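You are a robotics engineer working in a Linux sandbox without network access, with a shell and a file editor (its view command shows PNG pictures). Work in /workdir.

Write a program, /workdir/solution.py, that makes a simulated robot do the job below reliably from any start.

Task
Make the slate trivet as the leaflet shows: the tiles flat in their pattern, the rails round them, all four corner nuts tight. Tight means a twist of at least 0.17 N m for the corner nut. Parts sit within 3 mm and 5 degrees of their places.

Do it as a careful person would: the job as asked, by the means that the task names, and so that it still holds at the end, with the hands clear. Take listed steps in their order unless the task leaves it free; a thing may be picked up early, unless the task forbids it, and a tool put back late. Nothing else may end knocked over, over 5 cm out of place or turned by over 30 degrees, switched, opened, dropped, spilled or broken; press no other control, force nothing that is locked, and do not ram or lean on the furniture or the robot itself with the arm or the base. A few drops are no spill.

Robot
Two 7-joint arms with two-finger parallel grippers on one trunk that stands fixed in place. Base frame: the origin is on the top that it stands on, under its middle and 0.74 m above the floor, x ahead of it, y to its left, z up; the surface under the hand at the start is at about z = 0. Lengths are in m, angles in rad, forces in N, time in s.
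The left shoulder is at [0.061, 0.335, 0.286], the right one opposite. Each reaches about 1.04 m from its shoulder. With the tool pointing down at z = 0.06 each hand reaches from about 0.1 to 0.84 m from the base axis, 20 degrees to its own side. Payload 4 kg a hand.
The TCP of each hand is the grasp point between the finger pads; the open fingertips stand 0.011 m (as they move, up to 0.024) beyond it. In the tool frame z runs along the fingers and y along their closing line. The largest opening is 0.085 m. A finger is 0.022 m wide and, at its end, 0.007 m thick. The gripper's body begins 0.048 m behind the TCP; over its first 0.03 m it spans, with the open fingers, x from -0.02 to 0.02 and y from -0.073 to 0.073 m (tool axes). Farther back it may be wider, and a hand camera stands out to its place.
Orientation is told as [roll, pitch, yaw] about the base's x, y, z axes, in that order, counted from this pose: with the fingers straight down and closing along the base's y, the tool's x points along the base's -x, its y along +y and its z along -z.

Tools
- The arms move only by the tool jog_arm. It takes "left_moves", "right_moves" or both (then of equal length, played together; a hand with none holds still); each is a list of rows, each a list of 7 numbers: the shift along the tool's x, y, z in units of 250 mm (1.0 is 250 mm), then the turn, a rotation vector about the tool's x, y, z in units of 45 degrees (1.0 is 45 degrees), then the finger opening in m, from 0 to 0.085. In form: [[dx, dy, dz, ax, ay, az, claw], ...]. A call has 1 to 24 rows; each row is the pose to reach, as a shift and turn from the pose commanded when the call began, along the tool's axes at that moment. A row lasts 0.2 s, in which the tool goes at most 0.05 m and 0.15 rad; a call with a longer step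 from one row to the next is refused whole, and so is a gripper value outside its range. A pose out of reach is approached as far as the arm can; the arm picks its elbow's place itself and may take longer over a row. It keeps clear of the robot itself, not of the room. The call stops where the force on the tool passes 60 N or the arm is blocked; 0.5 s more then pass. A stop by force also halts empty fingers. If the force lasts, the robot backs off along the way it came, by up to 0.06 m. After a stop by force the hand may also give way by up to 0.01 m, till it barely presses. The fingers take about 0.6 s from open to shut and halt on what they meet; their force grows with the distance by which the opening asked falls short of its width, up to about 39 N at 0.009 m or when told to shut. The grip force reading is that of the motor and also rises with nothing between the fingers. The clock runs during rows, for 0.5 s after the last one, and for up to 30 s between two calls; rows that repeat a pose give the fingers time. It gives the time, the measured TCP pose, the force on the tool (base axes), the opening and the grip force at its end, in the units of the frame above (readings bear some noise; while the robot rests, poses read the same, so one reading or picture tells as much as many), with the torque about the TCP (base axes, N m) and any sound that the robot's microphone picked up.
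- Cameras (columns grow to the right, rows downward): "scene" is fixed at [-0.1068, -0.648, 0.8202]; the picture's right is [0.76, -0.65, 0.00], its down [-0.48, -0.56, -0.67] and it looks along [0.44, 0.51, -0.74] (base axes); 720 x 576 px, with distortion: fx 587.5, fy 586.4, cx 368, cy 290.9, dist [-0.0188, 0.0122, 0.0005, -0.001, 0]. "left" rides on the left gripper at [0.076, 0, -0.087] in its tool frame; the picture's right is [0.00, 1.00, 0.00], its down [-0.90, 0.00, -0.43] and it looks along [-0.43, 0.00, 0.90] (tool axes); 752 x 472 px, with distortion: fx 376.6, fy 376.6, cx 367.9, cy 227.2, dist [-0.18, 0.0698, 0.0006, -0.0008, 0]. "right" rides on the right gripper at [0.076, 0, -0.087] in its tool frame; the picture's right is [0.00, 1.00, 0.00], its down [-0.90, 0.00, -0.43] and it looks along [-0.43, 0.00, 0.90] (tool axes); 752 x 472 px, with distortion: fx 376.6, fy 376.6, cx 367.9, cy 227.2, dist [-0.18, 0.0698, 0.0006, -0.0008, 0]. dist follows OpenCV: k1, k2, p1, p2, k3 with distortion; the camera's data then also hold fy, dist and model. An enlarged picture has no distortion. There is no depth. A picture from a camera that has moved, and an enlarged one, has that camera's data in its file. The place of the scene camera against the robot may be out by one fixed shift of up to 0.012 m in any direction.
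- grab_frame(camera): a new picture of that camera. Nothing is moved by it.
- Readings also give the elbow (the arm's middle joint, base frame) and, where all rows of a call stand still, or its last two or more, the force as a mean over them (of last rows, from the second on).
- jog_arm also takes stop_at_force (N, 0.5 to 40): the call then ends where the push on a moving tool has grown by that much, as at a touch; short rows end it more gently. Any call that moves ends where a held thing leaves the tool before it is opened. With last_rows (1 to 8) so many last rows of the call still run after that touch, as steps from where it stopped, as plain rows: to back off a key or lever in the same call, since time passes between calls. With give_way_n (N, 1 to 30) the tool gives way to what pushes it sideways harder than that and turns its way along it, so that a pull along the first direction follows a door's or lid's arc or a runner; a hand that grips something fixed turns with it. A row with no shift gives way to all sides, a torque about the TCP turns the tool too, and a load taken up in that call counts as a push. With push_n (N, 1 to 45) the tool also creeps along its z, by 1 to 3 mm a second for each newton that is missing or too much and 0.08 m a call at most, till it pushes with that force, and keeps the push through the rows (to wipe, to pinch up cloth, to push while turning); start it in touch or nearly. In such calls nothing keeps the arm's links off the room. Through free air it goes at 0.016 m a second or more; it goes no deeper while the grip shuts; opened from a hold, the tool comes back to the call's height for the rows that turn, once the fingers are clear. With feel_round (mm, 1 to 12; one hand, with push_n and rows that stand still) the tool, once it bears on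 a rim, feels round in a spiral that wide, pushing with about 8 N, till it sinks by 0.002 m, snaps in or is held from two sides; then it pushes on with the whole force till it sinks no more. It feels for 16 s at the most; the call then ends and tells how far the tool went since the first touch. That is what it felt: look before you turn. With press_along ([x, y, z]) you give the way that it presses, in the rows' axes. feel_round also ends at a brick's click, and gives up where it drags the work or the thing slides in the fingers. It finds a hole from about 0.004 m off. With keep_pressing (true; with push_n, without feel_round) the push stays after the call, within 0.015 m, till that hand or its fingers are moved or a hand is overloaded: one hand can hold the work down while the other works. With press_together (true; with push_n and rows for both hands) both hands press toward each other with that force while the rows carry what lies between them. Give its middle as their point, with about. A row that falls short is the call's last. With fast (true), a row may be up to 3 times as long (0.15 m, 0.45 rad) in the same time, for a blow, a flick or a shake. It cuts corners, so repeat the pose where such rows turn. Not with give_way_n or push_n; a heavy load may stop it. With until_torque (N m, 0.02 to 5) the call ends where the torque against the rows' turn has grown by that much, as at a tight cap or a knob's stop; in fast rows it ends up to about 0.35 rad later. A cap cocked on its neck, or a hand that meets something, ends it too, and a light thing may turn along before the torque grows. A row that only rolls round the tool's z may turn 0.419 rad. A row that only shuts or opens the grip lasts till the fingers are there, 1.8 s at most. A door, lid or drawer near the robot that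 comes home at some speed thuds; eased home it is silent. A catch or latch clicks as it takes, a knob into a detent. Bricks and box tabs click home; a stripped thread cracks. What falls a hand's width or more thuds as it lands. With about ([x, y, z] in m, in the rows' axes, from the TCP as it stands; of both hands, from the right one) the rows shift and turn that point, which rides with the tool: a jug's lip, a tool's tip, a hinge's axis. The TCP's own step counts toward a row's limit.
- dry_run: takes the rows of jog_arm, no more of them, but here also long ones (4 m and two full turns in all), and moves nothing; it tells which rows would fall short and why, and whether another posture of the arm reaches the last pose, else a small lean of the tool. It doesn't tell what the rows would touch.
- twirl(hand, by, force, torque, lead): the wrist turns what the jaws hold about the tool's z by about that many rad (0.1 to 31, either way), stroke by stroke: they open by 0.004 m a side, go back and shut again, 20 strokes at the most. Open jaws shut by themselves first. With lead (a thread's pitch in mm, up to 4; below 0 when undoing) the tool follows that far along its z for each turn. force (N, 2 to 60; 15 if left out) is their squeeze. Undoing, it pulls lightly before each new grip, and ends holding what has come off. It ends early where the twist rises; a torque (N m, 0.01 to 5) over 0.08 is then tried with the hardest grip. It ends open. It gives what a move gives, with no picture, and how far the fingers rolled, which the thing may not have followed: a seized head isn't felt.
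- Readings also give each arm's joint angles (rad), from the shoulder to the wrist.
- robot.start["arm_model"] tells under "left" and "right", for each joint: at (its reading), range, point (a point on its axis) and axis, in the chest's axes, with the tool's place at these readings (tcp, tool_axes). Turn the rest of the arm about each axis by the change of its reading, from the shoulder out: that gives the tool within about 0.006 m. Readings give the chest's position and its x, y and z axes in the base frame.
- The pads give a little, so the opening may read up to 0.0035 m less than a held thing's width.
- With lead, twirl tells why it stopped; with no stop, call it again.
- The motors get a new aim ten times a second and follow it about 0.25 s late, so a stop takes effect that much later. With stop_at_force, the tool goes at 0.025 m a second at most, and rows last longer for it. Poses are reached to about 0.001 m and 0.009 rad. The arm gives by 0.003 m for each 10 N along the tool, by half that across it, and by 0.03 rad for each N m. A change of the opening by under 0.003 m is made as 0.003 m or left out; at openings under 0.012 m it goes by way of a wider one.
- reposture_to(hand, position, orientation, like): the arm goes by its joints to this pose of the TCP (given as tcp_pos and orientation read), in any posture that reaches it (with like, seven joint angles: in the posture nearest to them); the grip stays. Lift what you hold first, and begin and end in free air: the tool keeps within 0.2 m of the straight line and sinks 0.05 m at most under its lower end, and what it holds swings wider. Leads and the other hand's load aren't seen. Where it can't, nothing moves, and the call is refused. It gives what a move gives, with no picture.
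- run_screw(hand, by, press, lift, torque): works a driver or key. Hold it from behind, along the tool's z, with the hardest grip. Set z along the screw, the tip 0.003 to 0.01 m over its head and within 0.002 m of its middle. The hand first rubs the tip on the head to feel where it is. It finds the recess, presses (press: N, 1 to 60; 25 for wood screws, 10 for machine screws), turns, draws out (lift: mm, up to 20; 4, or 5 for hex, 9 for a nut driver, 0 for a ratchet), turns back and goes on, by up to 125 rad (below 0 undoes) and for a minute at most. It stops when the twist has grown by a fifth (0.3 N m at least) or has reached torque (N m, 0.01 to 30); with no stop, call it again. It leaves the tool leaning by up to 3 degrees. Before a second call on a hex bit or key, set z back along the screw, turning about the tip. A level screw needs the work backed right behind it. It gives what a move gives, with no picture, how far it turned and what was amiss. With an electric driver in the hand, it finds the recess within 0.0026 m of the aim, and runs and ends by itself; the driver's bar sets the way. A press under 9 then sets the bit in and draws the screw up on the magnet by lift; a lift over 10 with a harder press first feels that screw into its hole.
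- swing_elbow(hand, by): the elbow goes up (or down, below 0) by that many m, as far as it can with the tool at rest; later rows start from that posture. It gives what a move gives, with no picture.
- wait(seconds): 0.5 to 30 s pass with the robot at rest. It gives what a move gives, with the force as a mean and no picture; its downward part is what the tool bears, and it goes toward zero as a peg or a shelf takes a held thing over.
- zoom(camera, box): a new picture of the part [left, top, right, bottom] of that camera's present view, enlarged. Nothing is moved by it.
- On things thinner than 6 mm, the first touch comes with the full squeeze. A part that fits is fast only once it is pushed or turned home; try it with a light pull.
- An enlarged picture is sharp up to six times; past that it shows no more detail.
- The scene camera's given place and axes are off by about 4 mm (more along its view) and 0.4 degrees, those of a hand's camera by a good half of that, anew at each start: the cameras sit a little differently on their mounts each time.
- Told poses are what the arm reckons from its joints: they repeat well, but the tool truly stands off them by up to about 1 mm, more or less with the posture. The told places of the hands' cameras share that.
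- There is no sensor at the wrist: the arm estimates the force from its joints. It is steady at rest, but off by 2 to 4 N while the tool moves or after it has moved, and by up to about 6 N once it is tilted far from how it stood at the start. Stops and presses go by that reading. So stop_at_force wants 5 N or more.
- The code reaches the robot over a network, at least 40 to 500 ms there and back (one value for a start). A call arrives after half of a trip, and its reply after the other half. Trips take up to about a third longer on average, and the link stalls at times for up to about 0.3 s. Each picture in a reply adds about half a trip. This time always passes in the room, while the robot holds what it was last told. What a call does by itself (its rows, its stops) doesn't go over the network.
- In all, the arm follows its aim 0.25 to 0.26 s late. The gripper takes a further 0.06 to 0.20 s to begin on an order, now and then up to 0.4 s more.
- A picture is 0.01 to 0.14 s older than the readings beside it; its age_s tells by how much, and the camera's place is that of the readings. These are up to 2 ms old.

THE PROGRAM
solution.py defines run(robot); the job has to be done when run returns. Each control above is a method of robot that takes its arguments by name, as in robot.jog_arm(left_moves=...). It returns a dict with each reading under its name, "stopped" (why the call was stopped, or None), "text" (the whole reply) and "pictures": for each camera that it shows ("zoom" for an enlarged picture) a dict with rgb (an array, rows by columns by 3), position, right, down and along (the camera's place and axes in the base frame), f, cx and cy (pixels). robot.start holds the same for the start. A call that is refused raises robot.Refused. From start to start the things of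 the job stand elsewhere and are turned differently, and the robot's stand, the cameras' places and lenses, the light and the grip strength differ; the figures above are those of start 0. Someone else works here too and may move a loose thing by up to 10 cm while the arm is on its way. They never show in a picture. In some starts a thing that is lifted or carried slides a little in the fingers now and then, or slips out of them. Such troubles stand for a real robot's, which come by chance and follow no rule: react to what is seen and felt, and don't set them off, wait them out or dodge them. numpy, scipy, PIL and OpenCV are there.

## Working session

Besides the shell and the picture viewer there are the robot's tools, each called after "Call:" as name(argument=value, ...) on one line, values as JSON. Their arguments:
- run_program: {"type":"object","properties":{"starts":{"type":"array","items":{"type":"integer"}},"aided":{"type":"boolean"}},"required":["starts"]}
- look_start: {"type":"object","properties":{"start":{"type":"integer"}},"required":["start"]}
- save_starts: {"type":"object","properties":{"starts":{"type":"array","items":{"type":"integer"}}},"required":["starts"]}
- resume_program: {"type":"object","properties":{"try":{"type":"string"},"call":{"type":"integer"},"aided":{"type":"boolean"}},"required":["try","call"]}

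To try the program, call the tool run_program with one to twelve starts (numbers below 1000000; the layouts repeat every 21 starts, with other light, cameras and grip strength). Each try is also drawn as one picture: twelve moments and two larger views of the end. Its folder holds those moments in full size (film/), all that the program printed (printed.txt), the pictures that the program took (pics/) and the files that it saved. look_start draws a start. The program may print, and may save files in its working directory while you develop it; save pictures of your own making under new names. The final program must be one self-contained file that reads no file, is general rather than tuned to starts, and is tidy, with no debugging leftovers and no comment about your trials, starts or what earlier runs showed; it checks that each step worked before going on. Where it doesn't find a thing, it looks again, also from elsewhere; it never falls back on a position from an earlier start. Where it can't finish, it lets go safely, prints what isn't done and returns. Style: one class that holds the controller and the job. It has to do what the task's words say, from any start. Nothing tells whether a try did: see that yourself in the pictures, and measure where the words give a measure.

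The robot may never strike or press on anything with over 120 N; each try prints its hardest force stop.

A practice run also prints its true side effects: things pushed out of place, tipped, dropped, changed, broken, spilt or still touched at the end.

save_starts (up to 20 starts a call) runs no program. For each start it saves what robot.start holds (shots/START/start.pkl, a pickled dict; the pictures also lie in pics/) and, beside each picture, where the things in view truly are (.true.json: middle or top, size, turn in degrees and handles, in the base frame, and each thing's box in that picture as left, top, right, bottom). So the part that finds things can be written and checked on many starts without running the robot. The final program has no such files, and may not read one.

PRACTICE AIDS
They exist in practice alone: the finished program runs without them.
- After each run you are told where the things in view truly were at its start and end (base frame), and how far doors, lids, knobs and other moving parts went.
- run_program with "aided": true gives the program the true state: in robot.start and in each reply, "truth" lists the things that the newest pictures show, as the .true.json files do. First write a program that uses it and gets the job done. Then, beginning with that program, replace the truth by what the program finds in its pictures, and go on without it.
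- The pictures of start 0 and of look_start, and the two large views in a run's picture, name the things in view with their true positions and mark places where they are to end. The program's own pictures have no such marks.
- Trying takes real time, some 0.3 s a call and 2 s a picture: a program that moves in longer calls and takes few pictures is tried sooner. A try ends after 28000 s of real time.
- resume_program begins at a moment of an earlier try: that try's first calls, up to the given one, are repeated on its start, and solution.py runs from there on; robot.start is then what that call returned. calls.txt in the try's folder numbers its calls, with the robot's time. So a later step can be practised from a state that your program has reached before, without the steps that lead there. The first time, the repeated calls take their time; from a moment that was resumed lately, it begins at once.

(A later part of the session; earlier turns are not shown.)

```bash
cd /workdir && sed -n 420,850p src/e_job.py
```

```text
                if any(overlap(old, part) and self.match(view, old, old.frame, 0.0015).merit
                       for old in self.known("long rail") if part.name != old.name):
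                    continue
                self.forget(*[old for old in self.loose if overlap(old, part)])
                unseen = [old for old in self.known(part.name) if all(apart(old, new) > 0.015 for new in found)]
                if unseen and len(self.known(part.name)) >= self.wanted(part.name):
                    self.forget(min(unseen, key=lambda old: apart(old, part)))
                self.loose.append(part)
            elif part.distance < same.distance or apart(same, part) > 0.003:
                same.frame, same.distance = nearest_turn(part.name, part.frame, same.frame), part.distance
                self.table_points.append(part.frame[:2, 3])

    def lookouts(self, height):
        """Poses from which a hand can survey the table, each with the cells that it would see."""
        stances = [(reach, roll, 0) for reach in (0.3, 0.43, 0.56, 0.68) for roll in (-2.3, -1.2, 0, 1.2, 2.3)] + [(0.66, 0, 0.5)]
        stations = np.array([(bearing, reach, height, roll, lean, 0) for bearing in np.arange(-1.6, 1.7, 0.32)
                             for reach, roll, lean in stances])
        out = []
        for arm in self.arms:
            tools = tools_at(arm, stations)
            for tool, cost in zip(tools, self.effort(arm, tools, WIDE_OPEN)):
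                if np.isfinite(cost) and np.linalg.norm(tool[:2, 3] - self.board[:2, 3]) < 0.6:
                    seen = self.shows(Item(**{**vars(arm.camera), "frame": tool @ arm.camera.frame}))
                    out.append(Item(arm=arm, tool=tool, cost=cost, seen=seen))
        return out

    def shows(self, view):
        eye = view.frame[:3, 3]
        return (in_sight(view, project(view, CELLS), 25) & (unit(eye - CELLS)[:, 2] > 0.6)
                & ~hides(placed(LEAFLET, self.leaflet), CELLS, eye))

    def odds_round(self, frame, spread):
        """How likely a part is in each cell of the table, if it lies about this far from a place."""
        odds = np.exp(-(np.linalg.norm(CELLS[:, :2] - frame[:2, 3], axis=1) / spread) ** 4) + 0.003
        return odds * (outside(placed(WALL, self.wall), CELLS) > 0.01)

    def survey(self, names, odds, most_views, height=SURVEY_HEIGHT):
        """Look over the table till all parts of these kinds are known; the odds go down where it has been searched."""
        lookouts = self.lookouts(height)
        for _ in range(min(most_views, len(lookouts))):
            if all(len(self.known(name)) >= self.wanted(name) for name in names):
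                return
            gains = [odds @ out.seen / (10 + out.cost + self.approach_cost(out.arm, out.tool)) for out in lookouts]
            best = lookouts.pop(int(np.argmax(gains * self.dice.uniform(0.9, 1, len(gains)))))
            odds[best.seen] *= 0.6
            self.travel(best.arm, best.tool, WIDE_OPEN)
            view = self.look(best.arm)
            middle = view.frame[:2, 3] + 0.12 * view.frame[:2, 2]
            self.notice(view, middle, 1.7 * height)
            if len(names) == 1 and len(self.known(names[0])) < self.wanted(names[0]):
                self.find_stray(view, names[0], middle, height)
            odds[self.shows(self.masked(view))] *= 0.4

    # ------------------------------------------------------------ getting to know the place

    def find_room(self):
        """Find the board, the leaflet and the wall."""
        pictures = self.robot.start["pictures"]
        views = [self.view_of(pictures[arm.hand], arm) for arm in self.arms] + [self.view_of(pictures["scene"])]
        for attempt in range(4):
            for view in views:
                block_balls(view, self.stand)
            self.board = find_board(views)
            self.leaflet = None if self.board is None else find_leaflet(views, self.board)
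            if self.leaflet is not None:
                break
            if attempt == 3:
                raise RuntimeError("the board and its leaflet can't be found")
            for arm in self.arms:
                self.move(arm, raised(self.tool(arm), 0.02) @ pose(yaw=0.7 * np.sign(self.station(arm)[ROLL])))
                views.append(self.look(arm))
        for view in views:
            block_out(view, placed(LEAFLET, self.leaflet).corners, 4)
        self.wall = find_wall(views, self.leaflet)
        if self.wall is None:
            self.wall = self.leaflet @ pose(y=STAND_DEPTH)
        self.furniture = furniture(self.leaflet, self.wall, self.shoulders)
        self.table_points += list(carry(self.board, BOARD.body.corners)[:, :2])

    def calibrate(self, arm):
        """Find how a hand's camera truly sits, from the lines on the board seen from several sides."""
        tools = np.array([[pose(*self.board[:2, 3], z, yaw) @ pose(x=0.15 * z) @ TOOL_DOWN for z in (0.1, 0.17)]
                          for yaw in np.arange(0, TURN, TURN / 24)])
        costs, rolls = self.effort(arm, tools, WIDE_OPEN).max(1), stations_of(arm, tools[:, 0])[:, ROLL]
        order = [k for k in np.argsort(-rolls * np.sign(self.station(arm)[ROLL])) if costs[k] < costs.min() + 3]
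        if not order:
            raise RuntimeError(f"the {arm.hand} hand can't get over the board")
        seen = []
        for count, k in enumerate(np.linspace(0, len(order) - 1, 4).round().astype(int)):
            self.travel(arm, tools[order[k], 1 - count % 2], WIDE_OPEN)
            view = self.look(arm)
            result = fit(view, BOARD, levelled(self.board, BOARD_HEIGHT), (0.005, 0.005, 0.003, 0.01, 0.01, 0.02))
            self.board_in_doubt = result.share < 0.5
            if self.board_in_doubt:
                raise RuntimeError("the board isn't where it was")
            result.good &= result.edges[:, 13] == LINE
            seen.append((view, result))
        spread, start = np.r_[np.repeat([0.003, 0.004], 3), 0.01, 0.01, 0.05], levelled(self.board, BOARD_HEIGHT)

        def misfit(change):
            for view, _ in seen:
                view.frame = camera_and_tool(arm, view.told)[0] @ screw(change[:6])
            board = start @ pose(change[6], change[7], 0, change[8])
            return np.concatenate([misses(view, result, board) for view, result in seen] + [change / spread])

        solution = least_squares(misfit, np.zeros(9), x_scale=spread, loss="soft_l1")
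        if np.percentile(np.abs(misfit(solution.x)), 90) > 1.0:
            raise RuntimeError(f"the views of the {arm.hand} camera disagree")
        arm.mount, self.board = screw(solution.x[:6]), start @ pose(*solution.x[6:8], 0, solution.x[8])
        for view, _ in seen:
            self.notice(view, self.board[:2, 3], 0.3)
        return [view for view, _ in seen]

    def overlook(self, height):
        """Take a hand to where its camera sees all of the board."""
        arm = next((arm for arm in self.arms if arm.load), None)
        tools = np.array([pose(*self.board[:2, 3], height, heading(self.board) + yaw) @ pose(x=0.02) @ TOOL_DOWN
                          for yaw in np.add.outer((-np.pi / 2, np.pi / 2), np.linspace(-3, 3, 7) * height).ravel()])
        arm, index = self.easiest([arm] if arm else self.arms, tools[None], WIDE_OPEN, 3)
        self.travel(arm, tools[index], None if arm.load else WIDE_OPEN)
        return arm

    def find_board_again(self):
        """Look for the board round where it was, from well above."""
        arm = self.overlook(0.24)
        view = self.look(arm)
        plan = chart(view, BOARD_HEIGHT, self.board[:2, 3], 0.32, 0.004)
        evidence = np.where(plan.seen, 1 - likeness("table", plan.tones), 0.5)
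        guesses = [raised(guess, BOARD_HEIGHT) for guess in best_places(plan, evidence, BOARD, np.pi, 0.014, 0.25)[:3]]
        guesses = [nearest_turn("long rail", guess, self.board) for guess in guesses] + [levelled(self.board, BOARD_HEIGHT)]
        self.locate_board(view, self.load_solids(arm), guesses)

    # ------------------------------------------------------------ planning

    def easiest(self, arms, tools, opening, whim=0.0):
        """The arm, and the index along the stack's second axis, for which all tool poses along its first are easiest.

        After setbacks the choice is less strict, so that what has failed isn't just repeated.
        """
        whim += min(15, 2 * self.setbacks)
        costs = np.array([self.effort(arm, tools, opening).max(0) + self.approach_cost(arm, tools[0]) for arm in arms])
        if not np.isfinite(costs.min()):
            raise RuntimeError("no hand can get there")
        k, index = np.unravel_index((costs + whim * self.dice.random(costs.shape)).argmin(), costs.shape)
        return arms[k], index

    def handling(self, arm, name, frames, ways):
        """The effort of holding a part at each of these poses in each way and turn, and the tool's poses."""
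        tools = np.array(frames)[:, None, None] @ ways
        return self.effort(arm, np.stack([tools, drawn_back(tools, LOOK_HEIGHT)]), KINDS[name].width + 0.016).max(0), tools

    def finger_room(self, part, grip):
        """How far each finger can stand off a part on the way down to it; 0 if they don't fit."""
        others, tool, width = self.clutter(part) + [TABLE], part.frame @ grip, KINDS[part.name].width
        return next((room for room in (0.008, 0.005, 0.003) if gaps(
            finger_solids(tool, width + 2 * room) + finger_solids(tool, width), others)[0] > 0.0018), 0)

    def landing(self, seat, grip):
        """Where, in board axes, to set a part down for a seat; None if there is no room.

        A tile lands where the fingers have room, and from where it can be slid to its seat.
        """
        if not seat.name.endswith("tile"):
            return seat.frame
        others = [placed(solid, inverse(self.board)) for solid in self.clutter()]
        tile = body(seat.name, raised(seat.frame, 0.002))
        solids, best = [tile] + finger_solids(seat.frame @ grip, KINDS[seat.name].width + 0.007), np.zeros(3)
        for reach, step in ((0.052, 0.002), (0.002, 0.0002)):
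            shifts = best + level_grid(reach, step)
            shifts = shifts[outside(prism(BOARD.outline, -1, 1), seat.frame[:3, 3] + shifts) < -0.018]
            room = gaps(solids, others, shifts)
            shifts, room = shifts[room > -0.0008], room[room > -0.0008]
            free = free_ways(tile, others, shifts) if len(shifts) else []
            if not np.any(free):
                return None
            choice = np.argmax(np.minimum(room, 0.0025) - 0.015 * np.linalg.norm(shifts, axis=1) - ~free)
            best = shifts[choice]
        return pose(*best) @ seat.frame if room[choice] > 0.0003 else None

    def free_places(self, name, turns=8, off_board=0.0):
        """Poses in which a part can be put on the table, at least this far from the board."""
        points = self.dice.uniform((0.1, -0.7, 0), (0.8, 0.7, 0), (500, 3))
        points = points[(Delaunay(self.table_points).find_simplex(points[:, :2]) >= 0)
                        & (outside(placed(BOARD.body, self.board), points) > off_board)]
        others, frames = self.clutter() + self.furniture[:2], []
        for yaw in self.dice.uniform(0, TURN, turns):
            free = points[gaps([body(name, pose(yaw=yaw))], others, points) > 0.03]
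            frames += [pose(*point, yaw) for point in self.dice.permutation(free)[:10]]
        frames = [frame for frame in frames if self.clearance(load_balls(name, inverse(frame))) > 0.03]
        if not frames:
            raise RuntimeError("there is no free place on the table")
        return np.array(frames)

    def turning_sites(self, arm):
        """Places on the table where a hand can lean far enough both ways to turn a nut over, the easiest first."""
        sites = self.free_places("nut", 40, 0.15)
        tools = sites @ np.array([[pose(z=0.025) @ tilted(TURNING_TILT - turn)] for turn in np.linspace(0, np.pi / 2, 4)])
        costs = self.effort(arm, tools, NUT_WIDTH + 0.01).max(0) + self.approach_cost(arm, tools[2])
        return list(sites[np.argsort(costs)[:np.isfinite(costs).sum()]])

    def targets(self, arm, name, seats):
        """Where an arm would take a part: to these seats, or, if it is a nut that has fallen over, to a site for turning it."""
        return [self.board @ seat.frame for seat in seats] if name in PART_NAMES else self.turning_sites(arm)[:1]

    def spots(self, name, seats):
        """Free places on the table, each with the effort of taking a part on from there."""
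        frames, ways = self.free_places(name), ways_to_hold(name, KINDS[name].tilt)
        onward = np.full(len(frames), np.inf)
        for arm in self.arms:
            if targets := self.targets(arm, name, seats):
                taking = self.handling(arm, name, frames, ways)[0].min(2)
                giving = self.handling(arm, name, targets, ways)[0].min((0, 2))
                onward = np.minimum(onward, (taking + giving).min(1))
        return frames, onward

    def plan_pick(self, parts, seats, by_way_of_table=False):
        """The arm, part and grip with which a part gets most easily to a seat, or to a free place; None if none does."""
        name, options = parts[0].name, []
        ways = ways_to_hold(name, max(TILTS) if by_way_of_table else KINDS[name].tilt)
        if any(askew(part.frame) or (name.endswith("rail") and self.on_board(part)) for part in parts):
            ways = raised(ways, 0.003)
        spots, onward = self.spots(name, seats) if by_way_of_table else ([], [0])
        for arm in self.arms:
            targets = spots if by_way_of_table else self.targets(arm, name, seats)
            taking, starts = self.handling(arm, name, [part.frame for part in parts], ways)
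            if len(targets) and np.isfinite(taking).any():
                giving, ends = self.handling(arm, name, targets, ways)
                between = way_length(stations_of(arm, starts)[:, None, :, :, None], stations_of(arm, ends)[:, :, None])
                costs = ((taking + self.approach_cost(arm, starts))[:, None, :, :, None] + between
                         + (giving + np.reshape(onward, (-1, 1, 1)))[:, :, None])
                options += [(costs[index], arm, index) for index in zip(*np.nonzero(np.isfinite(costs)))]
        rooms, landings, plans = {}, {}, []
        for cost, arm, (part, target, way, first, second) in sorted(options, key=lambda option: option[0]):
            if plans and cost > min(plan.cost for plan in plans):
                break
            if (part, way, first) not in rooms:
                rooms[part, way, first] = self.finger_room(parts[part], ways[way, first])
            if rooms[part, way, first] and (target, way, second) not in landings:
                landings[target, way, second] = by_way_of_table or self.landing(seats[target], ways[way, second]) is not None
            if rooms[part, way, first] and landings[target, way, second]:
                plans.append(Item(cost=cost + 800 * (0.008 - rooms[part, way, first]), arm=arm, part=parts[part],
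                                  grip=ways[way, first], relay=by_way_of_table))
        return min(plans, key=lambda plan: plan.cost, default=None)

    def better_place(self, part, seats):
        """The shift that makes a part easier to take: away from what crowds it, and into easy reach."""
        shifts, others, name = level_grid(0.12, 0.008), self.clutter(part) + self.furniture[:2], part.name
        shifts = shifts[free_ways(body(name, raised(part.frame, 0.002)), others, shifts) & (np.abs(shifts).max(1) > 0.01)]
        places = part.frame[:3, 3] + shifts
        if self.on_board(part):
            usable = outside(prism(BOARD.outline, -1, 1), carry(inverse(self.board), places)) < -0.018
        else:
            usable = Delaunay([*self.table_points, *circle(*part.frame[:2, 3], 0.03, 6)]).find_simplex(places[:, :2]) >= 0
        if not usable.any():
            raise RuntimeError(f"the {name} is hemmed in")
        chosen = self.dice.permutation(np.flatnonzero(usable))[:80]
        shifts, places, ways = shifts[chosen], places[chosen], ways_to_hold(name, 0.5)
        crowding = np.mean([(0.008 - gaps(finger_solids(part.frame @ grip, KINDS[name].width), others, shifts)).clip(0)
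                            for grip in ways_to_hold(name, 0).reshape(-1, 4, 4)], 0)
        awkward = np.min([self.handling(arm, name, [pose(*shift) @ part.frame for shift in shifts], ways)[0]
                          for arm in self.arms], (0, 2, 3))
        spots, onward = self.spots(name, seats)
        remote = cdist(places, spots[onward <= onward.min() + 5, :3, 3]).min(1)
        cost = 10 * crowding + np.where(awkward < 25, 0.004 * awkward, 0.1 + remote) + 0.1 * np.linalg.norm(shifts, axis=1)
        for shift in shifts[np.argsort(cost)[:20]]:
            with suppress(RuntimeError):
                self.plan_touch(part, shift)
                return shift
        raise RuntimeError(f"the {name} can be neither taken nor slid")

    def plan_touch(self, part, shift, touches=None):
        """The arm, its pose for dragging a part by the top, and its pose for looking at the part, both in part axes."""
        sort, yaws = KINDS[part.name], heading(self.tool(self.active)) + np.arange(0, TURN, TURN / 24)
        points = np.array([[pose(*carry(part.frame, (x, y, sort.shape.top)), yaw)]
                           for x, y in touches or sort.touches for yaw in yaws])
        for cramped in (False, True):
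            tilts = (0, 0.12, -0.12, 0.3, -0.3, 0.5, -0.5, 0.7, -0.7, 0.85, 1.0, 1.15) if cramped else (0, 0.3, -0.4, 0.6)
            tips = np.array([tilted(tilt) @ pose(FINGER_HALF * np.sign(tilt), 0, -tip_length(DRAG_OPENING)) for tilt in tilts])
            tools = (points @ tips).reshape(-1, 4, 4)
            lookouts = drawn_back(tools, LOOK_HEIGHT) if cramped else (points @ pose(0.035, 0, 0.04) @ tips).reshape(-1, 4, 4)
            options = np.array([tools, lookouts, pose(*shift / 2) @ tools, pose(*shift) @ tools, pose(*shift) @ lookouts])
            with suppress(RuntimeError):
                arm, index = self.easiest(self.arms, options, DRAG_OPENING)
                return arm, *(inverse(part.frame) @ options[:2, index])
        raise RuntimeError(f"no hand can touch the {part.name}")

    # ------------------------------------------------------------ handling parts

    def find_near(self, arm, part, guesses=()):
        """Look at a loose part from close by, and at what lies round it; tells whether it is where it was."""
        view, before = self.look(arm), part.frame
        if self.on_board(part):
            self.locate_board(view, [body(part.name, part.frame)])
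            guesses = [part.frame @ inverse(before) @ guess for guess in guesses]
        else:
            self.notice(view, before[:2, 3], 0.12)
        if not any(part is other for other in self.loose):
            return False
        if not self.spot(view, part, guesses):
            self.forget(part)
            self.lost = part
            raise RuntimeError(f"the {part.name} isn't where it was")
        return np.abs(shortfall(part.frame, before) / np.repeat([0.012, 0.15], 3)).max() < 1

    def pick(self, plan):
        arm, part, width = plan.arm, plan.part, KINDS[plan.part.name].width
        part.reaches += 1
        self.travel(arm, part.frame @ drawn_back(plan.grip, LOOK_HEIGHT), width + 0.03)
        room = self.find_near(arm, part) and self.finger_room(part, plan.grip)
        if room:
            self.grasp(arm, part, plan.grip, room, 0.022)
            arm.load.relay = plan.relay

    def grasp(self, arm, part, grip, room, hover):
        """Come down on a part from this high, each finger standing this far off it, and take hold of it."""
        width, goal = KINDS[part.name].width, part.frame @ grip
        arm.claw = opening = min(WIDE_OPEN, width + 2 * room)
        self.clear_path(arm, self.line(arm.aim, goal))
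        self.settle(arm, part.frame @ raised(grip, hover), room / 4, [(0, width / 2, 0), (0, -width / 2, 0)])
        if self.lower(arm, goal[2, 3], line=part.frame[:3, 2]) and self.tool(arm)[2, 3] > goal[2, 3] + 0.003:
            raise RuntimeError(f"the fingers met something on the way down to the {part.name}")
        grip = grip @ pose(*(inverse(goal) @ self.tool(arm))[:3, 3] * (1, 0, 1))
        self.set_claw(arm, 0)
        if not -0.004 < self.read(arm, "opening") - width < 0.0025:
            if self.read(arm, "opening") < width / 3:
                self.dismiss(part)
            self.set_claw(arm, opening)
            raise RuntimeError(f"the fingers did not close on the {part.name} as they should")
        arm.load = Item(name=part.name, grip=grip, relay=False, tries=0)
        self.table_points.append(part.frame[:2, 3])
        self.forget(part)

    def load_solids(self, arm):
        return [body(arm.load.name, self.tool(arm) @ inverse(arm.load.grip))] if arm.load else []

    def match_load(self, arm, view, name):
        """Fit a kind of part to what a hand holds, which may have slid; the result's pose is that of the tool."""
        tool, model, spin = self.tool(arm), joined([(KINDS[name].shape, inverse(arm.load.grip))]), float(KINDS[name].period > 0)
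        snug = (0.0015, 0.0006, 0.001, 0.002, 0.006, 0.005 * spin)
        results = [fit(view, model, tool, snug)]
        # A rail matches along its sides wherever it has slid to.
        if results[0].share < 0.88 or name.endswith("rail"):
            for reach, slid in [(0.006, 0), (0.012, 0)] + [(0.003, 0.006 * k) for k in range(-4, 5)]:
                rough = fit(view, model, tool @ pose(x=slid), (reach, 0.0007, 0.7 * reach, 0.004, 15 * reach, 0.01 * spin))
                results.append(fit(view, model, rough.frame, snug))
        for result in results:
            result.name, result.slid = name, np.linalg.norm((result.frame - tool)[:3, 3])
        return max(results, key=lambda result: (result.support - 0.35) * result.seen - 100 * result.slid)

    def check_load(self, arm, view):
        """Measure how a held part sits in the fingers, and whether a nut is the right way up."""
        load = arm.load
        results = [self.match_load(arm, view, name) for name in (FLAT_LIES if load.name in FLAT_LIES else [load.name])]
        best = max(results, key=lambda result: result.support - 20 * result.slid)
        if best.share < 0.6:
            raise RuntimeError(f"it can't be seen how the {load.name} sits in the fingers")
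        load.name, load.grip = best.name, load.grip @ inverse(best.frame) @ self.tool(arm)

    def let_go(self, arm, frame):
        self.loose.append(loose_part(arm.load.name, frame))
        arm.load = None
        self.set_claw(arm, self.read(arm, "opening") + 0.007)
        return self.loose[-1]

    def release(self, arm, frame, guesses=()):
        """Let go of a part, lift the hand and look where the part has come to lie."""
        part = self.let_go(arm, frame)
        self.lift(arm, LOOK_HEIGHT)
        self.find_near(arm, part, guesses)

    def deliver(self, arm, due):
        """Take a held part to a seat if it is due and that can be done, or else to a free place on the table."""
        load, seats = arm.load, self.free_seats(arm.load.name)
        load.tries += 1
        ways = like_turns(load.name)[None] @ load.grip
        due = due and load.tries <= 4
        if due and load.name not in PART_NAMES:
            if sites := self.turning_sites(arm):
                return self.turn_upright(arm, sites[0])
        elif due and not load.relay:
            costs, tools = self.handling(arm, load.name, [self.board @ seat.frame for seat in seats], ways)
            costs = (costs + self.approach_cost(arm, tools))[:, 0]
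            for index in np.argsort(costs, axis=None)[:np.isfinite(costs).sum()]:
                seat, turn = np.unravel_index(index, costs.shape)
                target = self.landing(seats[seat], ways[0, turn])
                if target is not None:
                    load.grip = ways[0, turn]
                    return self.lay(arm, seats[seat], target)
        frames, onward = self.spots(load.name, seats)
        costs, tools = self.handling(arm, load.name, frames, ways)
        costs = (costs + self.approach_cost(arm, tools))[:, 0] + np.minimum(onward, 100)[:, None]
        if not np.isfinite(costs.min()):
            raise RuntimeError(f"there is no place to put the {load.name} down")
        spot, turn = np.unravel_index(costs.argmin(), costs.shape)
        load.grip = ways[0, turn]
        self.take_to_table(arm, frames[spot])
        return self.release(arm, frames[spot])

    def take_to_table(self, arm, frame):
        self.travel(arm, raised(frame @ arm.load.grip, LOOK_HEIGHT))
        view = self.look(arm)
        if arm.load.name == "upturned nut":
            with suppress(RuntimeError):
                self.check_load(arm, view)
        self.notice(view, frame[:2, 3], 0.15)
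        if gaps([body(arm.load.name, frame)], self.clutter())[0] < 0.02:
            raise RuntimeError("the place on the table isn't free")
        self.set_down(arm, frame)

    def set_down(self, arm, frame):
        goal = frame @ arm.load.grip
        self.move(arm, raised(goal, 0.03))
        if not self.lower(arm, goal[2, 3] - 0.009, 7):
            raise RuntimeError("the table isn't felt where it should be")

    def turn_upright(self, arm, site):
        """Set a nut upright by quarter turns; for each the fingers, leaning far over, take it anew from the table."""
        arm.load.grip = pose(yaw=-heading(arm.load.grip @ TOOL_DOWN)) @ arm.load.grip
        self.take_to_table(arm, site)
        while arm.load.name != "nut":
            part = self.let_go(arm, levelled(self.tool(arm) @ inverse(arm.load.grip), 0))
            turned, before, after = quarter_turn(part.name)
            self.lift(arm, 0.006)
            self.grasp(arm, part, before, 0.004, 0.006)
            arm.load.name, arm.load.grip = turned, after @ inverse(before) @ arm.load.grip
            self.lift(arm, 0.03)
            self.set_down(arm, part.frame)
        self.release(arm, levelled(self.tool(arm) @ inverse(arm.load.grip), 0))

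    def lay(self, arm, seat, target):
        """Set a held part down on the board."""
```

```bash
cd /workdir && sed -n 850,1240p src/e_job.py
```

```text
        """Set a held part down on the board."""
        load, sort, tile = arm.load, KINDS[seat.name], seat.name.endswith("tile")
        if seat.name == "short rail" and seat.failures > 1:
            seat.failures = 0
            for other in self.laid_at_end(seat, "black tile", "grey tile"):
                self.reopen(other)
            raise RuntimeError("the end tiles may be in the short rail's way")
        self.travel(arm, raised(self.board @ target, TRAVEL_HEIGHT + 0.002 - BOARD_HEIGHT - target[2, 3]) @ load.grip)
        view = self.look(arm)
        self.check_load(arm, view)
        if load.name != seat.name:
            raise RuntimeError("the nut in the fingers is upside down")
        self.locate_board(view, self.load_solids(arm))
        target = self.landing(seat, load.grip)
        if target is None:
            raise RuntimeError(f"there is no room to set the {seat.name} down")
        dither = self.dice.normal(size=3) * (0.0005, 0.0005, 0.003) * (load.tries > 1)
        goal = self.board @ target @ pose(dither[0], dither[1], 0, dither[2]) @ load.grip
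        clear = (RAIL_HEIGHT if tile else STUD_HEIGHT) + 0.005 - target[2, 3]
        points = load_balls(seat.name, load.grip)[:, :3]
        self.settle(arm, raised(goal, clear), 0.0005 if sort.period else 0.00035, points if sort.period else [points.mean(0)])
        self.lower(arm, goal[2, 3] + sort.release - 0.002 * (seat.name == "nut"), 8 if sort.period else 6)
        if not tile and self.tool(arm)[2, 3] - goal[2, 3] - sort.release > 0.003:
            self.jog(arm, [[0, 0, 0, 0, 0, 0, arm.claw]] * 2, push_n=8, feel_round=2)
        short = self.tool(arm)[2, 3] - goal[2, 3] - sort.release
        if short > 0.003:
            self.move(arm, raised(goal, clear))
            seat.failures, self.inspected = seat.failures + 1, False
            raise RuntimeError(f"the {seat.name} stopped {1000 * short:.0f} mm above its place")
        self.release(arm, self.board @ target, [] if tile else [raised(self.board @ target, sort.release)])

    def laid_at_end(self, seat, *names):
        """The laid parts of these kinds at the same end of the board as a seat."""
        return [other for other in self.laid_parts() if other.name in names and other.frame[0, 3] * seat.frame[0, 3] > 0]

    def reopen(self, seat):
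        """Count a laid part as loose again."""
        self.loose.append(loose_part(seat.name, self.board @ seat.laid))
        seat.laid, seat.done = None, False
        return self.loose[-1]

    def look_closely(self, part):
        try:
            arm, _, lookout = self.plan_touch(part, np.zeros(3))
        except RuntimeError:
            self.dismiss(part)
            raise
        self.travel(arm, part.frame @ lookout, DRAG_OPENING)
        return self.find_near(arm, part)

    def shove(self, arm, path, goal):
        """Go along a level path against a light load, and make up for what the arm yields."""
        self.play(arm, path)
        for _ in range(2):
            missing = shortfall(self.tool(arm), goal)[:2]
            if np.hypot(*missing) > 0.0006:
                self.move(arm, pose(*missing) @ arm.aim)

    def feel_top(self, arm, touch, force):
        """Come down on a part with the fingertips: how much higher its top is than that pose expects."""
        self.travel(arm, raised(touch, 0.01), DRAG_OPENING)
        return self.tool(arm)[2, 3] - touch[2, 3] if self.lower(arm, touch[2, 3] - 0.008 - force / 3000, force) else -np.inf

    def rub(self, arm, depth, shifts):
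        """Press the fingertips on what they touch, move them by each of these shifts in turn, and lift them."""
        path = [pose(*shift) @ raised(arm.aim, -depth) for shift in np.repeat([np.zeros(3), *shifts], 2, 0)]
        self.play(arm, path + [raised(path[-1], depth + 0.01)])

    def press_home(self, part, seat):
        """Feel whether a rail has gone all the way down its studs; if not, press on its middle and rock it."""
        home = levelled(part.frame, BOARD_HEIGHT)
        arm, touch, lookout = self.plan_touch(loose_part(part.name, home), np.zeros(3), [(0, 0)])
        along, outward = 0.0025 * home[:3, 0], 0.002 * unit(self.board[:3, :3] @ seat.frame[:3, 3])
        height = self.feel_top(arm, home @ touch, 12)
        for depth in (0.006, 0.009, 0.012, 0.012):
            if height > 0.0015:
                self.rub(arm, depth, [along, -along, outward])
                height = self.feel_top(arm, home @ touch, 12)
        if part.name == "long rail":
            # The short rails need the room that the play on the studs gives.
            self.rub(arm, 0.003, [outward])
        stuck = height > 0.0015
        part.frame, part.pressed = self.board @ levelled(inverse(self.board) @ part.frame, height if stuck else 0), True
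        seat.failures += stuck
        self.play(arm, [raised(arm.aim, 0.02)] + self.line(raised(arm.aim, 0.02), part.frame @ lookout))
        self.find_near(arm, part)

    def drag(self, part, shift):
        """Slide a part by pressing the fingertips on its top."""
        arm, touch, lookout = self.plan_touch(part, shift)
        part.slides += 1
        height = self.feel_top(arm, part.frame @ touch, 6)
        if abs(height) > 0.004:
            self.lift(arm, 0.04)
            if height < 0:
                self.dismiss(part)
            self.find_near(arm, part)
            raise RuntimeError(f"the top of the {part.name} isn't felt where it should be")
        start = raised(arm.aim, -PRESS_DEPTH)
        path = [start] + self.line(start, pose(*shift) @ start, 0.008)
        self.clear_path(arm, path)
        self.shove(arm, path, pose(*shift) @ self.tool(arm))
        before, part.frame = part.frame, pose(*shift) @ part.frame
        above = raised(arm.aim, 0.025)
        self.play(arm, [above] + self.line(above, part.frame @ lookout))
        self.find_near(arm, part, [pose(*share * shift) @ before for share in (0.75, 0.5, 0.25, 0)])

    def push_home(self, part, seat):
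        """Push an end tile in by its outer side, with both fingers, so that it comes to lie square."""
        outward = self.board @ pose(yaw=np.pi * (seat.frame[0, 3] < 0))
        corners = carry(inverse(outward) @ part.frame, END.body.corners)
        x, y = np.abs(seat.frame[0, 3]), seat.frame[1, 3] * np.sign(seat.frame[0, 3])
        first = pose(corners[:, 0].max() + FINGER_HALF + 0.004, corners[:, 1].mean(), 0.004)
        last = pose(x + END_HALF_X + FINGER_HALF - 0.0003 * min(part.slides + 1, 4), y + 0.0007 * (y > 0), 0.004)
        tips = TOOL_DOWN @ pose(z=-tip_length(PUSH_OPENING))
        options = np.array([[outward @ place @ tips for place in (first @ turn, last @ turn, pose(x, y, 0.06) @ turn @ pose(0.035))]
                            for turn in (pose(), pose(yaw=np.pi))]).swapaxes(0, 1)
        arm, index = self.easiest(self.arms, options, PUSH_OPENING)
        start, goal, lookout = options[:, index]
        part.slides += 1
        self.travel(arm, raised(start, RAIL_HEIGHT + 0.002), PUSH_OPENING)
        if self.lower(arm, start[2, 3]) and self.tool(arm)[2, 3] > start[2, 3] + 0.003:
            raise RuntimeError(f"the fingers met something on the way down beside the {part.name}")
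        self.shove(arm, self.line(arm.aim, goal, 0.005), goal)
        before, part.frame = part.frame, nearest_turn(part.name, self.board @ seat.frame, part.frame)
        clear = pose(*0.004 * outward[:2, 0]) @ arm.aim
        self.play(arm, [clear, raised(clear, 0.03)] + self.line(raised(clear, 0.03), lookout))
        self.find_near(arm, part, [before])

    def misplacement(self, part, seat):
        """The shifts and turns, in board axes, that a part lacks to its seat."""
        return shortfall(nearest_turn(part.name, inverse(self.board) @ part.frame, seat.frame), seat.frame)

    def needs_squaring(self, part, seat):
        """Whether an end tile has to be pushed home, which can be done till the short rail is laid."""
        if KINDS[part.name] is not END_KIND or self.laid_at_end(seat, "short rail") or part.slides > 4:
            return False
        jut = np.abs(carry(inverse(self.board) @ part.frame, END.body.corners)[:, 0]).max() - FIELD_X
        return not part.slides or jut > 0.00015 * part.slides - 0.0006 or abs(self.misplacement(part, seat)[5]) > 0.04

    def accept(self, part, seat, within):
        """Count a part as laid if it is this near to its seat; tells whether it is."""
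        missing, local = self.misplacement(part, seat), nearest_turn(part.name, inverse(self.board) @ part.frame, seat.frame)
        if np.hypot(*missing[:2]) > within or abs(missing[5]) > 0.06 or self.needs_squaring(part, seat):
            return False
        seat.laid, seat.done = levelled(local, seat.frame[2, 3]), part.name != "nut"
        self.inspected, self.detours = False, 0
        self.forget(part)
        return True

    def bring_to_seat(self, part, seat):
        """Count a part as laid, or slide or press it toward its seat; tells whether any of that could be done."""
        missing, tile = self.misplacement(part, seat), part.name.endswith("tile")
        distance, height = np.hypot(*missing[:2]), -missing[2]
        if part.name != seat.name:
            return False
        if part.name.endswith("rail") and not part.pressed and distance < 0.004 and height < 0.01:
            self.press_home(part, seat)
            return True
        if (height > (0.004 if tile else 0.0015 + THREAD_LENGTH * (part.name == "nut")) or askew(part.frame)
                or abs(missing[5]) > (0.1 if KINDS[part.name] is END_KIND else 0.06)):
            return False
        if self.accept(part, seat, min(0.0009 + 0.0003 * part.slides, 0.0019) if tile else 0.0025):
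            self.say(f"{part.name} laid, {1000 * distance:.1f} mm and {np.degrees(abs(missing[5])):.1f} degrees off")
            return True
        shift = (self.board[:3, :3] @ missing[:3]) * (1, 1, 0)
        course = body(part.name, raised(self.board @ seat.frame, 0.002))
        if not tile or part.slides > 7 or distance > 0.07:
            return False
        if distance > 0.004 and not free_ways(course, self.clutter(part), -0.85 * shift[None])[0]:
            return False
        if self.needs_squaring(part, seat) and abs(missing[1]) < 0.002 + 0.3 * abs(missing[0]):
            self.push_home(part, seat)
        else:
            self.drag(part, shift)
        return True

    def inspect(self):
        """Look at the whole assembly from above; tiles that don't seem to be on their seats have to be seen to again."""
        view = self.look(self.overlook(0.14))
        self.locate_board(view)
        for seat in self.laid_parts():
            if seat.name.endswith("tile") and seat.rounds < 3:
                part = self.reopen(seat)
                part.slides = 3
                if not (self.spot(view, part) and self.accept(part, seat, 0.0022)):
                    self.say(f"the {seat.name} needs a closer look")
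                    seat.rounds, part.distance = seat.rounds + 1, np.inf
        self.inspected = True

    def stroke_range(self, seat):
        """The arm, and the rolls between which it can turn a nut without coming near anything."""
        options, middle = [], (self.board @ seat.frame)[:3, 3] + (0, 0, NUT_COLLAR + tip_length(NUT_WIDTH))
        for arm in self.arms:
            stations = np.tile(stations_of(arm, pose(*middle) @ TOOL_DOWN), (27, 1))
            stations[:, ROLL] = np.linspace(-2.6, 2.6, 27)
            tools = tools_at(arm, stations)
            costs = self.effort(arm, np.stack([tools, raised(tools, 0.04)]), 0.036).max(0)
            for low, high in itertools.combinations(range(27), 2):
                if 4 <= high - low <= 20:
                    cost = costs[low:high + 1].max() + 150 / (high - low) + 5 * (arm is not self.active)
                    options.append((cost, arm, stations[high], 0.2 * (high - low)))
        cost, arm, station, span = min(options, key=lambda option: option[0])
        if not np.isfinite(cost):
            raise RuntimeError("no hand can turn this nut")
        return arm, station, span

    def nut_height(self, arm, seat):
        """Look at a nut on its stud: where the stud is, and how far the nut stands above the rail."""
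        view = self.look(arm)
        self.locate_board(view, [body("nut", raised(self.board @ seat.frame, rise)) for rise in (0, THREAD_LENGTH)])
        results = [fit(view, NUT, raised(self.board @ seat.frame, rise), (0.0003, 0.0003, 0.002, 0, 0, 0))
                   for rise in (0, 0.003, 0.006, -NUT_COLLAR)]
        best = max(results, key=lambda result: result.share)
        if best.share < 0.5:
            seat.laid, self.lost = None, Item(name="nut", frame=self.board @ seat.frame)
            raise RuntimeError("the nut isn't on its stud")
        return best.frame[:3, 3], (inverse(self.board @ seat.frame) @ best.frame)[2, 3]

    def stroke(self, arm, start, span):
        """The turns along a stroke from a station, and the balls that the arm then covers."""
        turns = np.linspace(0, span, 21)
        return turns, self.sweep(arm, [tools_at(arm, start) @ pose(yaw=turn) for turn in turns])

    def twirl(self, arm, start, span, torque):
        """Turn a nut by one stroke from a station; tells how far that could go and whether the twist rose to this torque."""
        self.play(arm, tools_at(arm, np.vstack([leg(arm, self.station(arm), start), start])))
        turns, balls = self.stroke(arm, start, span)
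        by = turns[np.logical_and.accumulate(self.clearance(balls, self.balls(self.other(arm))) > -0.004)].max(initial=0)
        if by < 0.6:
            arm.mishaps.append(start)
            raise RuntimeError(f"the {arm.hand} arm has no room to turn the nut")
        stopped = self.call("twirl", hand=arm.hand, by=float(by), torque=torque, force=40, lead=1000 * THREAD_PITCH)["stopped"]
        self.reckon(arm)
        if self.read(arm, "opening") < NUT_WIDTH:
            raise RuntimeError("the fingers lost the nut")
        return by, "torque asked" in str(stopped)

    def tighten(self, seat):
        """Run a nut down its stud, then tighten it by torque."""
        arm, start, span = self.stroke_range(seat)
        tool = tools_at(arm, start)
        self.travel(arm, raised(tool, 0.04), NUT_WIDTH + 0.011)
        self.make_way(self.other(arm), self.stroke(arm, start, span)[1].reshape(-1, 4))
        tool[:2, 3] = self.nut_height(arm, seat)[0][:2]
        self.settle(arm, raised(tool, 0.02), 0.0005, [(0, 0, 0.02)])
        if self.lower(arm, tool[2, 3]) and self.tool(arm)[2, 3] > tool[2, 3] + 0.003:
            raise RuntimeError("the fingers met something on the way down to the nut")
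        start, left, felt = stations_of(arm, tool), 1.5 * THREAD_LENGTH / THREAD_PITCH * TURN, False
        while left > 0 and not felt:
            by, snug = self.twirl(arm, start, span, SNUG_TORQUE)
            left -= by
            # A weak grip slips before the firm torque is reached; the snug one then confirms that the nut stands.
            felt = snug and any(self.twirl(arm, start, 0.8, torque)[1] for torque in (FIRM_TORQUE, SNUG_TORQUE))
        self.lift(arm, 0.04)
        height = self.nut_height(arm, seat)[1]
        if not felt and height < -NUT_COLLAR / 2:
            self.reopen(seat).name, seat.rounds = "upturned nut", 0
            raise RuntimeError("the nut spins freely: it is upside down on its stud")
        seat.rounds += 1
        seat.done = (felt or seat.rounds > 1) and height < THREAD_LENGTH / 2
        if not seat.done:
            raise RuntimeError(f"the nut isn't tight yet ({1000 * height:.1f} mm above the rail)")
        self.say("nut tight" if felt else "nut as tight as the hardest grip gets it")

    # ------------------------------------------------------------ the job

    def advance(self):
        """Do the next thing that the leaflet asks for."""
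        seats = next(filter(None, ([seat for seat in step if not seat.done] for step in self.steps)), [])
        name = seats[0].name if seats else None
        if self.board_in_doubt:
            return self.find_board_again()
        for arm in self.arms:
            if arm.load:
                return self.deliver(arm, family(arm.load.name) == name)
        if self.lost:
            lost, self.lost = self.lost, None
            return self.survey([lost.name], self.odds_round(lost.frame, 0.15), 4, 0.2)
        for seat in seats:
            if seat.laid is not None:
                return self.tighten(seat)
        parts = list(filter(self.on_board, self.known(name)))
        if (name in ("short rail", None) or any(seat.failures > 1 for seat in seats)) and not parts and not self.inspected:
            return self.inspect()
        for part in parts:
            if part.distance == np.inf:
                return self.look_closely(part)
        for part, seat in sorted(itertools.product(parts, seats), key=lambda pair: np.hypot(*self.misplacement(*pair)[:2])):
            if self.bring_to_seat(part, seat):
                return None
        if not self.known(name):
            self.odds **= 0.7
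            self.survey([name], self.odds, 10)
            if not self.known(name):
                raise RuntimeError(f"no {name} can be found")
        parts = parts or self.known(name)
        parts = [part for part in parts if part.name == parts[-1].name]
        plan, limit = self.plan_pick(parts, seats), 45 + 10 * self.detours
        if not plan or plan.cost > limit or plan.part.reaches > 3:
            self.detours += 1
            plan = min(filter(None, [plan, self.plan_pick(parts, seats, True)]), key=lambda plan: plan.cost, default=None)
        if plan and plan.part.reaches < 4 and plan.cost < limit:
            return self.pick(plan)
        part = plan.part if plan else parts[self.dice.integers(len(parts))]
        part.reaches, part.pressed = 0, False
        return self.look_closely(part) and self.drag(part, self.better_place(part, seats))

    def progress(self):
        """How many parts are done, and one more once all of them have been inspected."""
        done = [seat.done for seat in self.seats]
        return sum(done) + (all(done) and self.inspected)

    def take_stock(self):
        """After a mishap: lift the hands clear, and open those that hold nothing."""
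        self.call("wait", seconds=0.5)
        for arm in self.arms:
            if not arm.load and self.read(arm, "grip_force") > 5:
                self.set_claw(arm, self.read(arm, "opening") + 0.008)
            rise = TRAVEL_HEIGHT - lowest(self.balls(arm))
            if rise > 0.005:
                self.lift(arm, rise)
            self.straighten(arm, 0.55 if arm.load else 0.35)

    def persist(self, action, finished=lambda: True, most_setbacks=24):
        """Repeat an action till it has got somewhere, taking stock after each mishap."""
        self.setbacks, shaken = 0, False
        for _ in range(120):
            try:
                if shaken:
                    shaken = False
                    self.take_stock()
                action()
                if finished():
                    return
            except self.troubles as mishap:
                self.say(mishap)
                self.setbacks, shaken = self.setbacks + 1, True
                if self.setbacks > most_setbacks:
                    break
        raise RuntimeError("too much has gone wrong with this step")

    def prepare(self):
        """Calibrate the cameras, make sure of the leaflet's place and find the parts."""
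        views = {}

        def next_camera():
            if self.board_in_doubt:
                self.find_board_again()
            arm = next(arm for arm in self.arms if arm.hand not in views)
            views[arm.hand] = self.calibrate(arm)

        self.persist(next_camera, lambda: len(views) == len(self.arms))
        leaflet, support = fit_together(sum(views.values(), []), PAGE, self.leaflet, (0.005, 0.002, 0.004, 0.008, 0.02, 0.01),
                                        PAGE_MOUNTING)
        self.leaflet = leaflet if support > 40 else self.leaflet
        self.furniture = furniture(self.leaflet, self.wall, self.shoulders)
        self.odds = self.odds_round(self.board, 0.55)
        self.persist(lambda: self.survey(PART_NAMES, self.odds, 8))

    def finish(self):
        """Leave the hands empty and clear of the work."""
        self.take_stock()
        for arm in self.arms:
            if arm.load:
                self.deliver(arm, False)
            if lowest(self.balls(arm)) < 0.12:
                self.lift(arm, 0.07)

    def work(self):
        try:
            self.find_room()
            self.prepare()
            while (reached := self.progress()) <= len(self.seats):
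                self.persist(self.advance, lambda: self.progress() > reached)
        except self.troubles as reason:
            self.say(f"giving up: {reason}")
        try:
            self.finish()
        except self.troubles as reason:
            self.say(f"the hands could not be cleared: {reason}")
        undone = [seat.name for seat in self.seats if not seat.done]
        self.say(f"not done: {', '.join(undone)}" if undone else "the trivet is finished")


def run(robot):
    TrivetMaker(robot).work()
```

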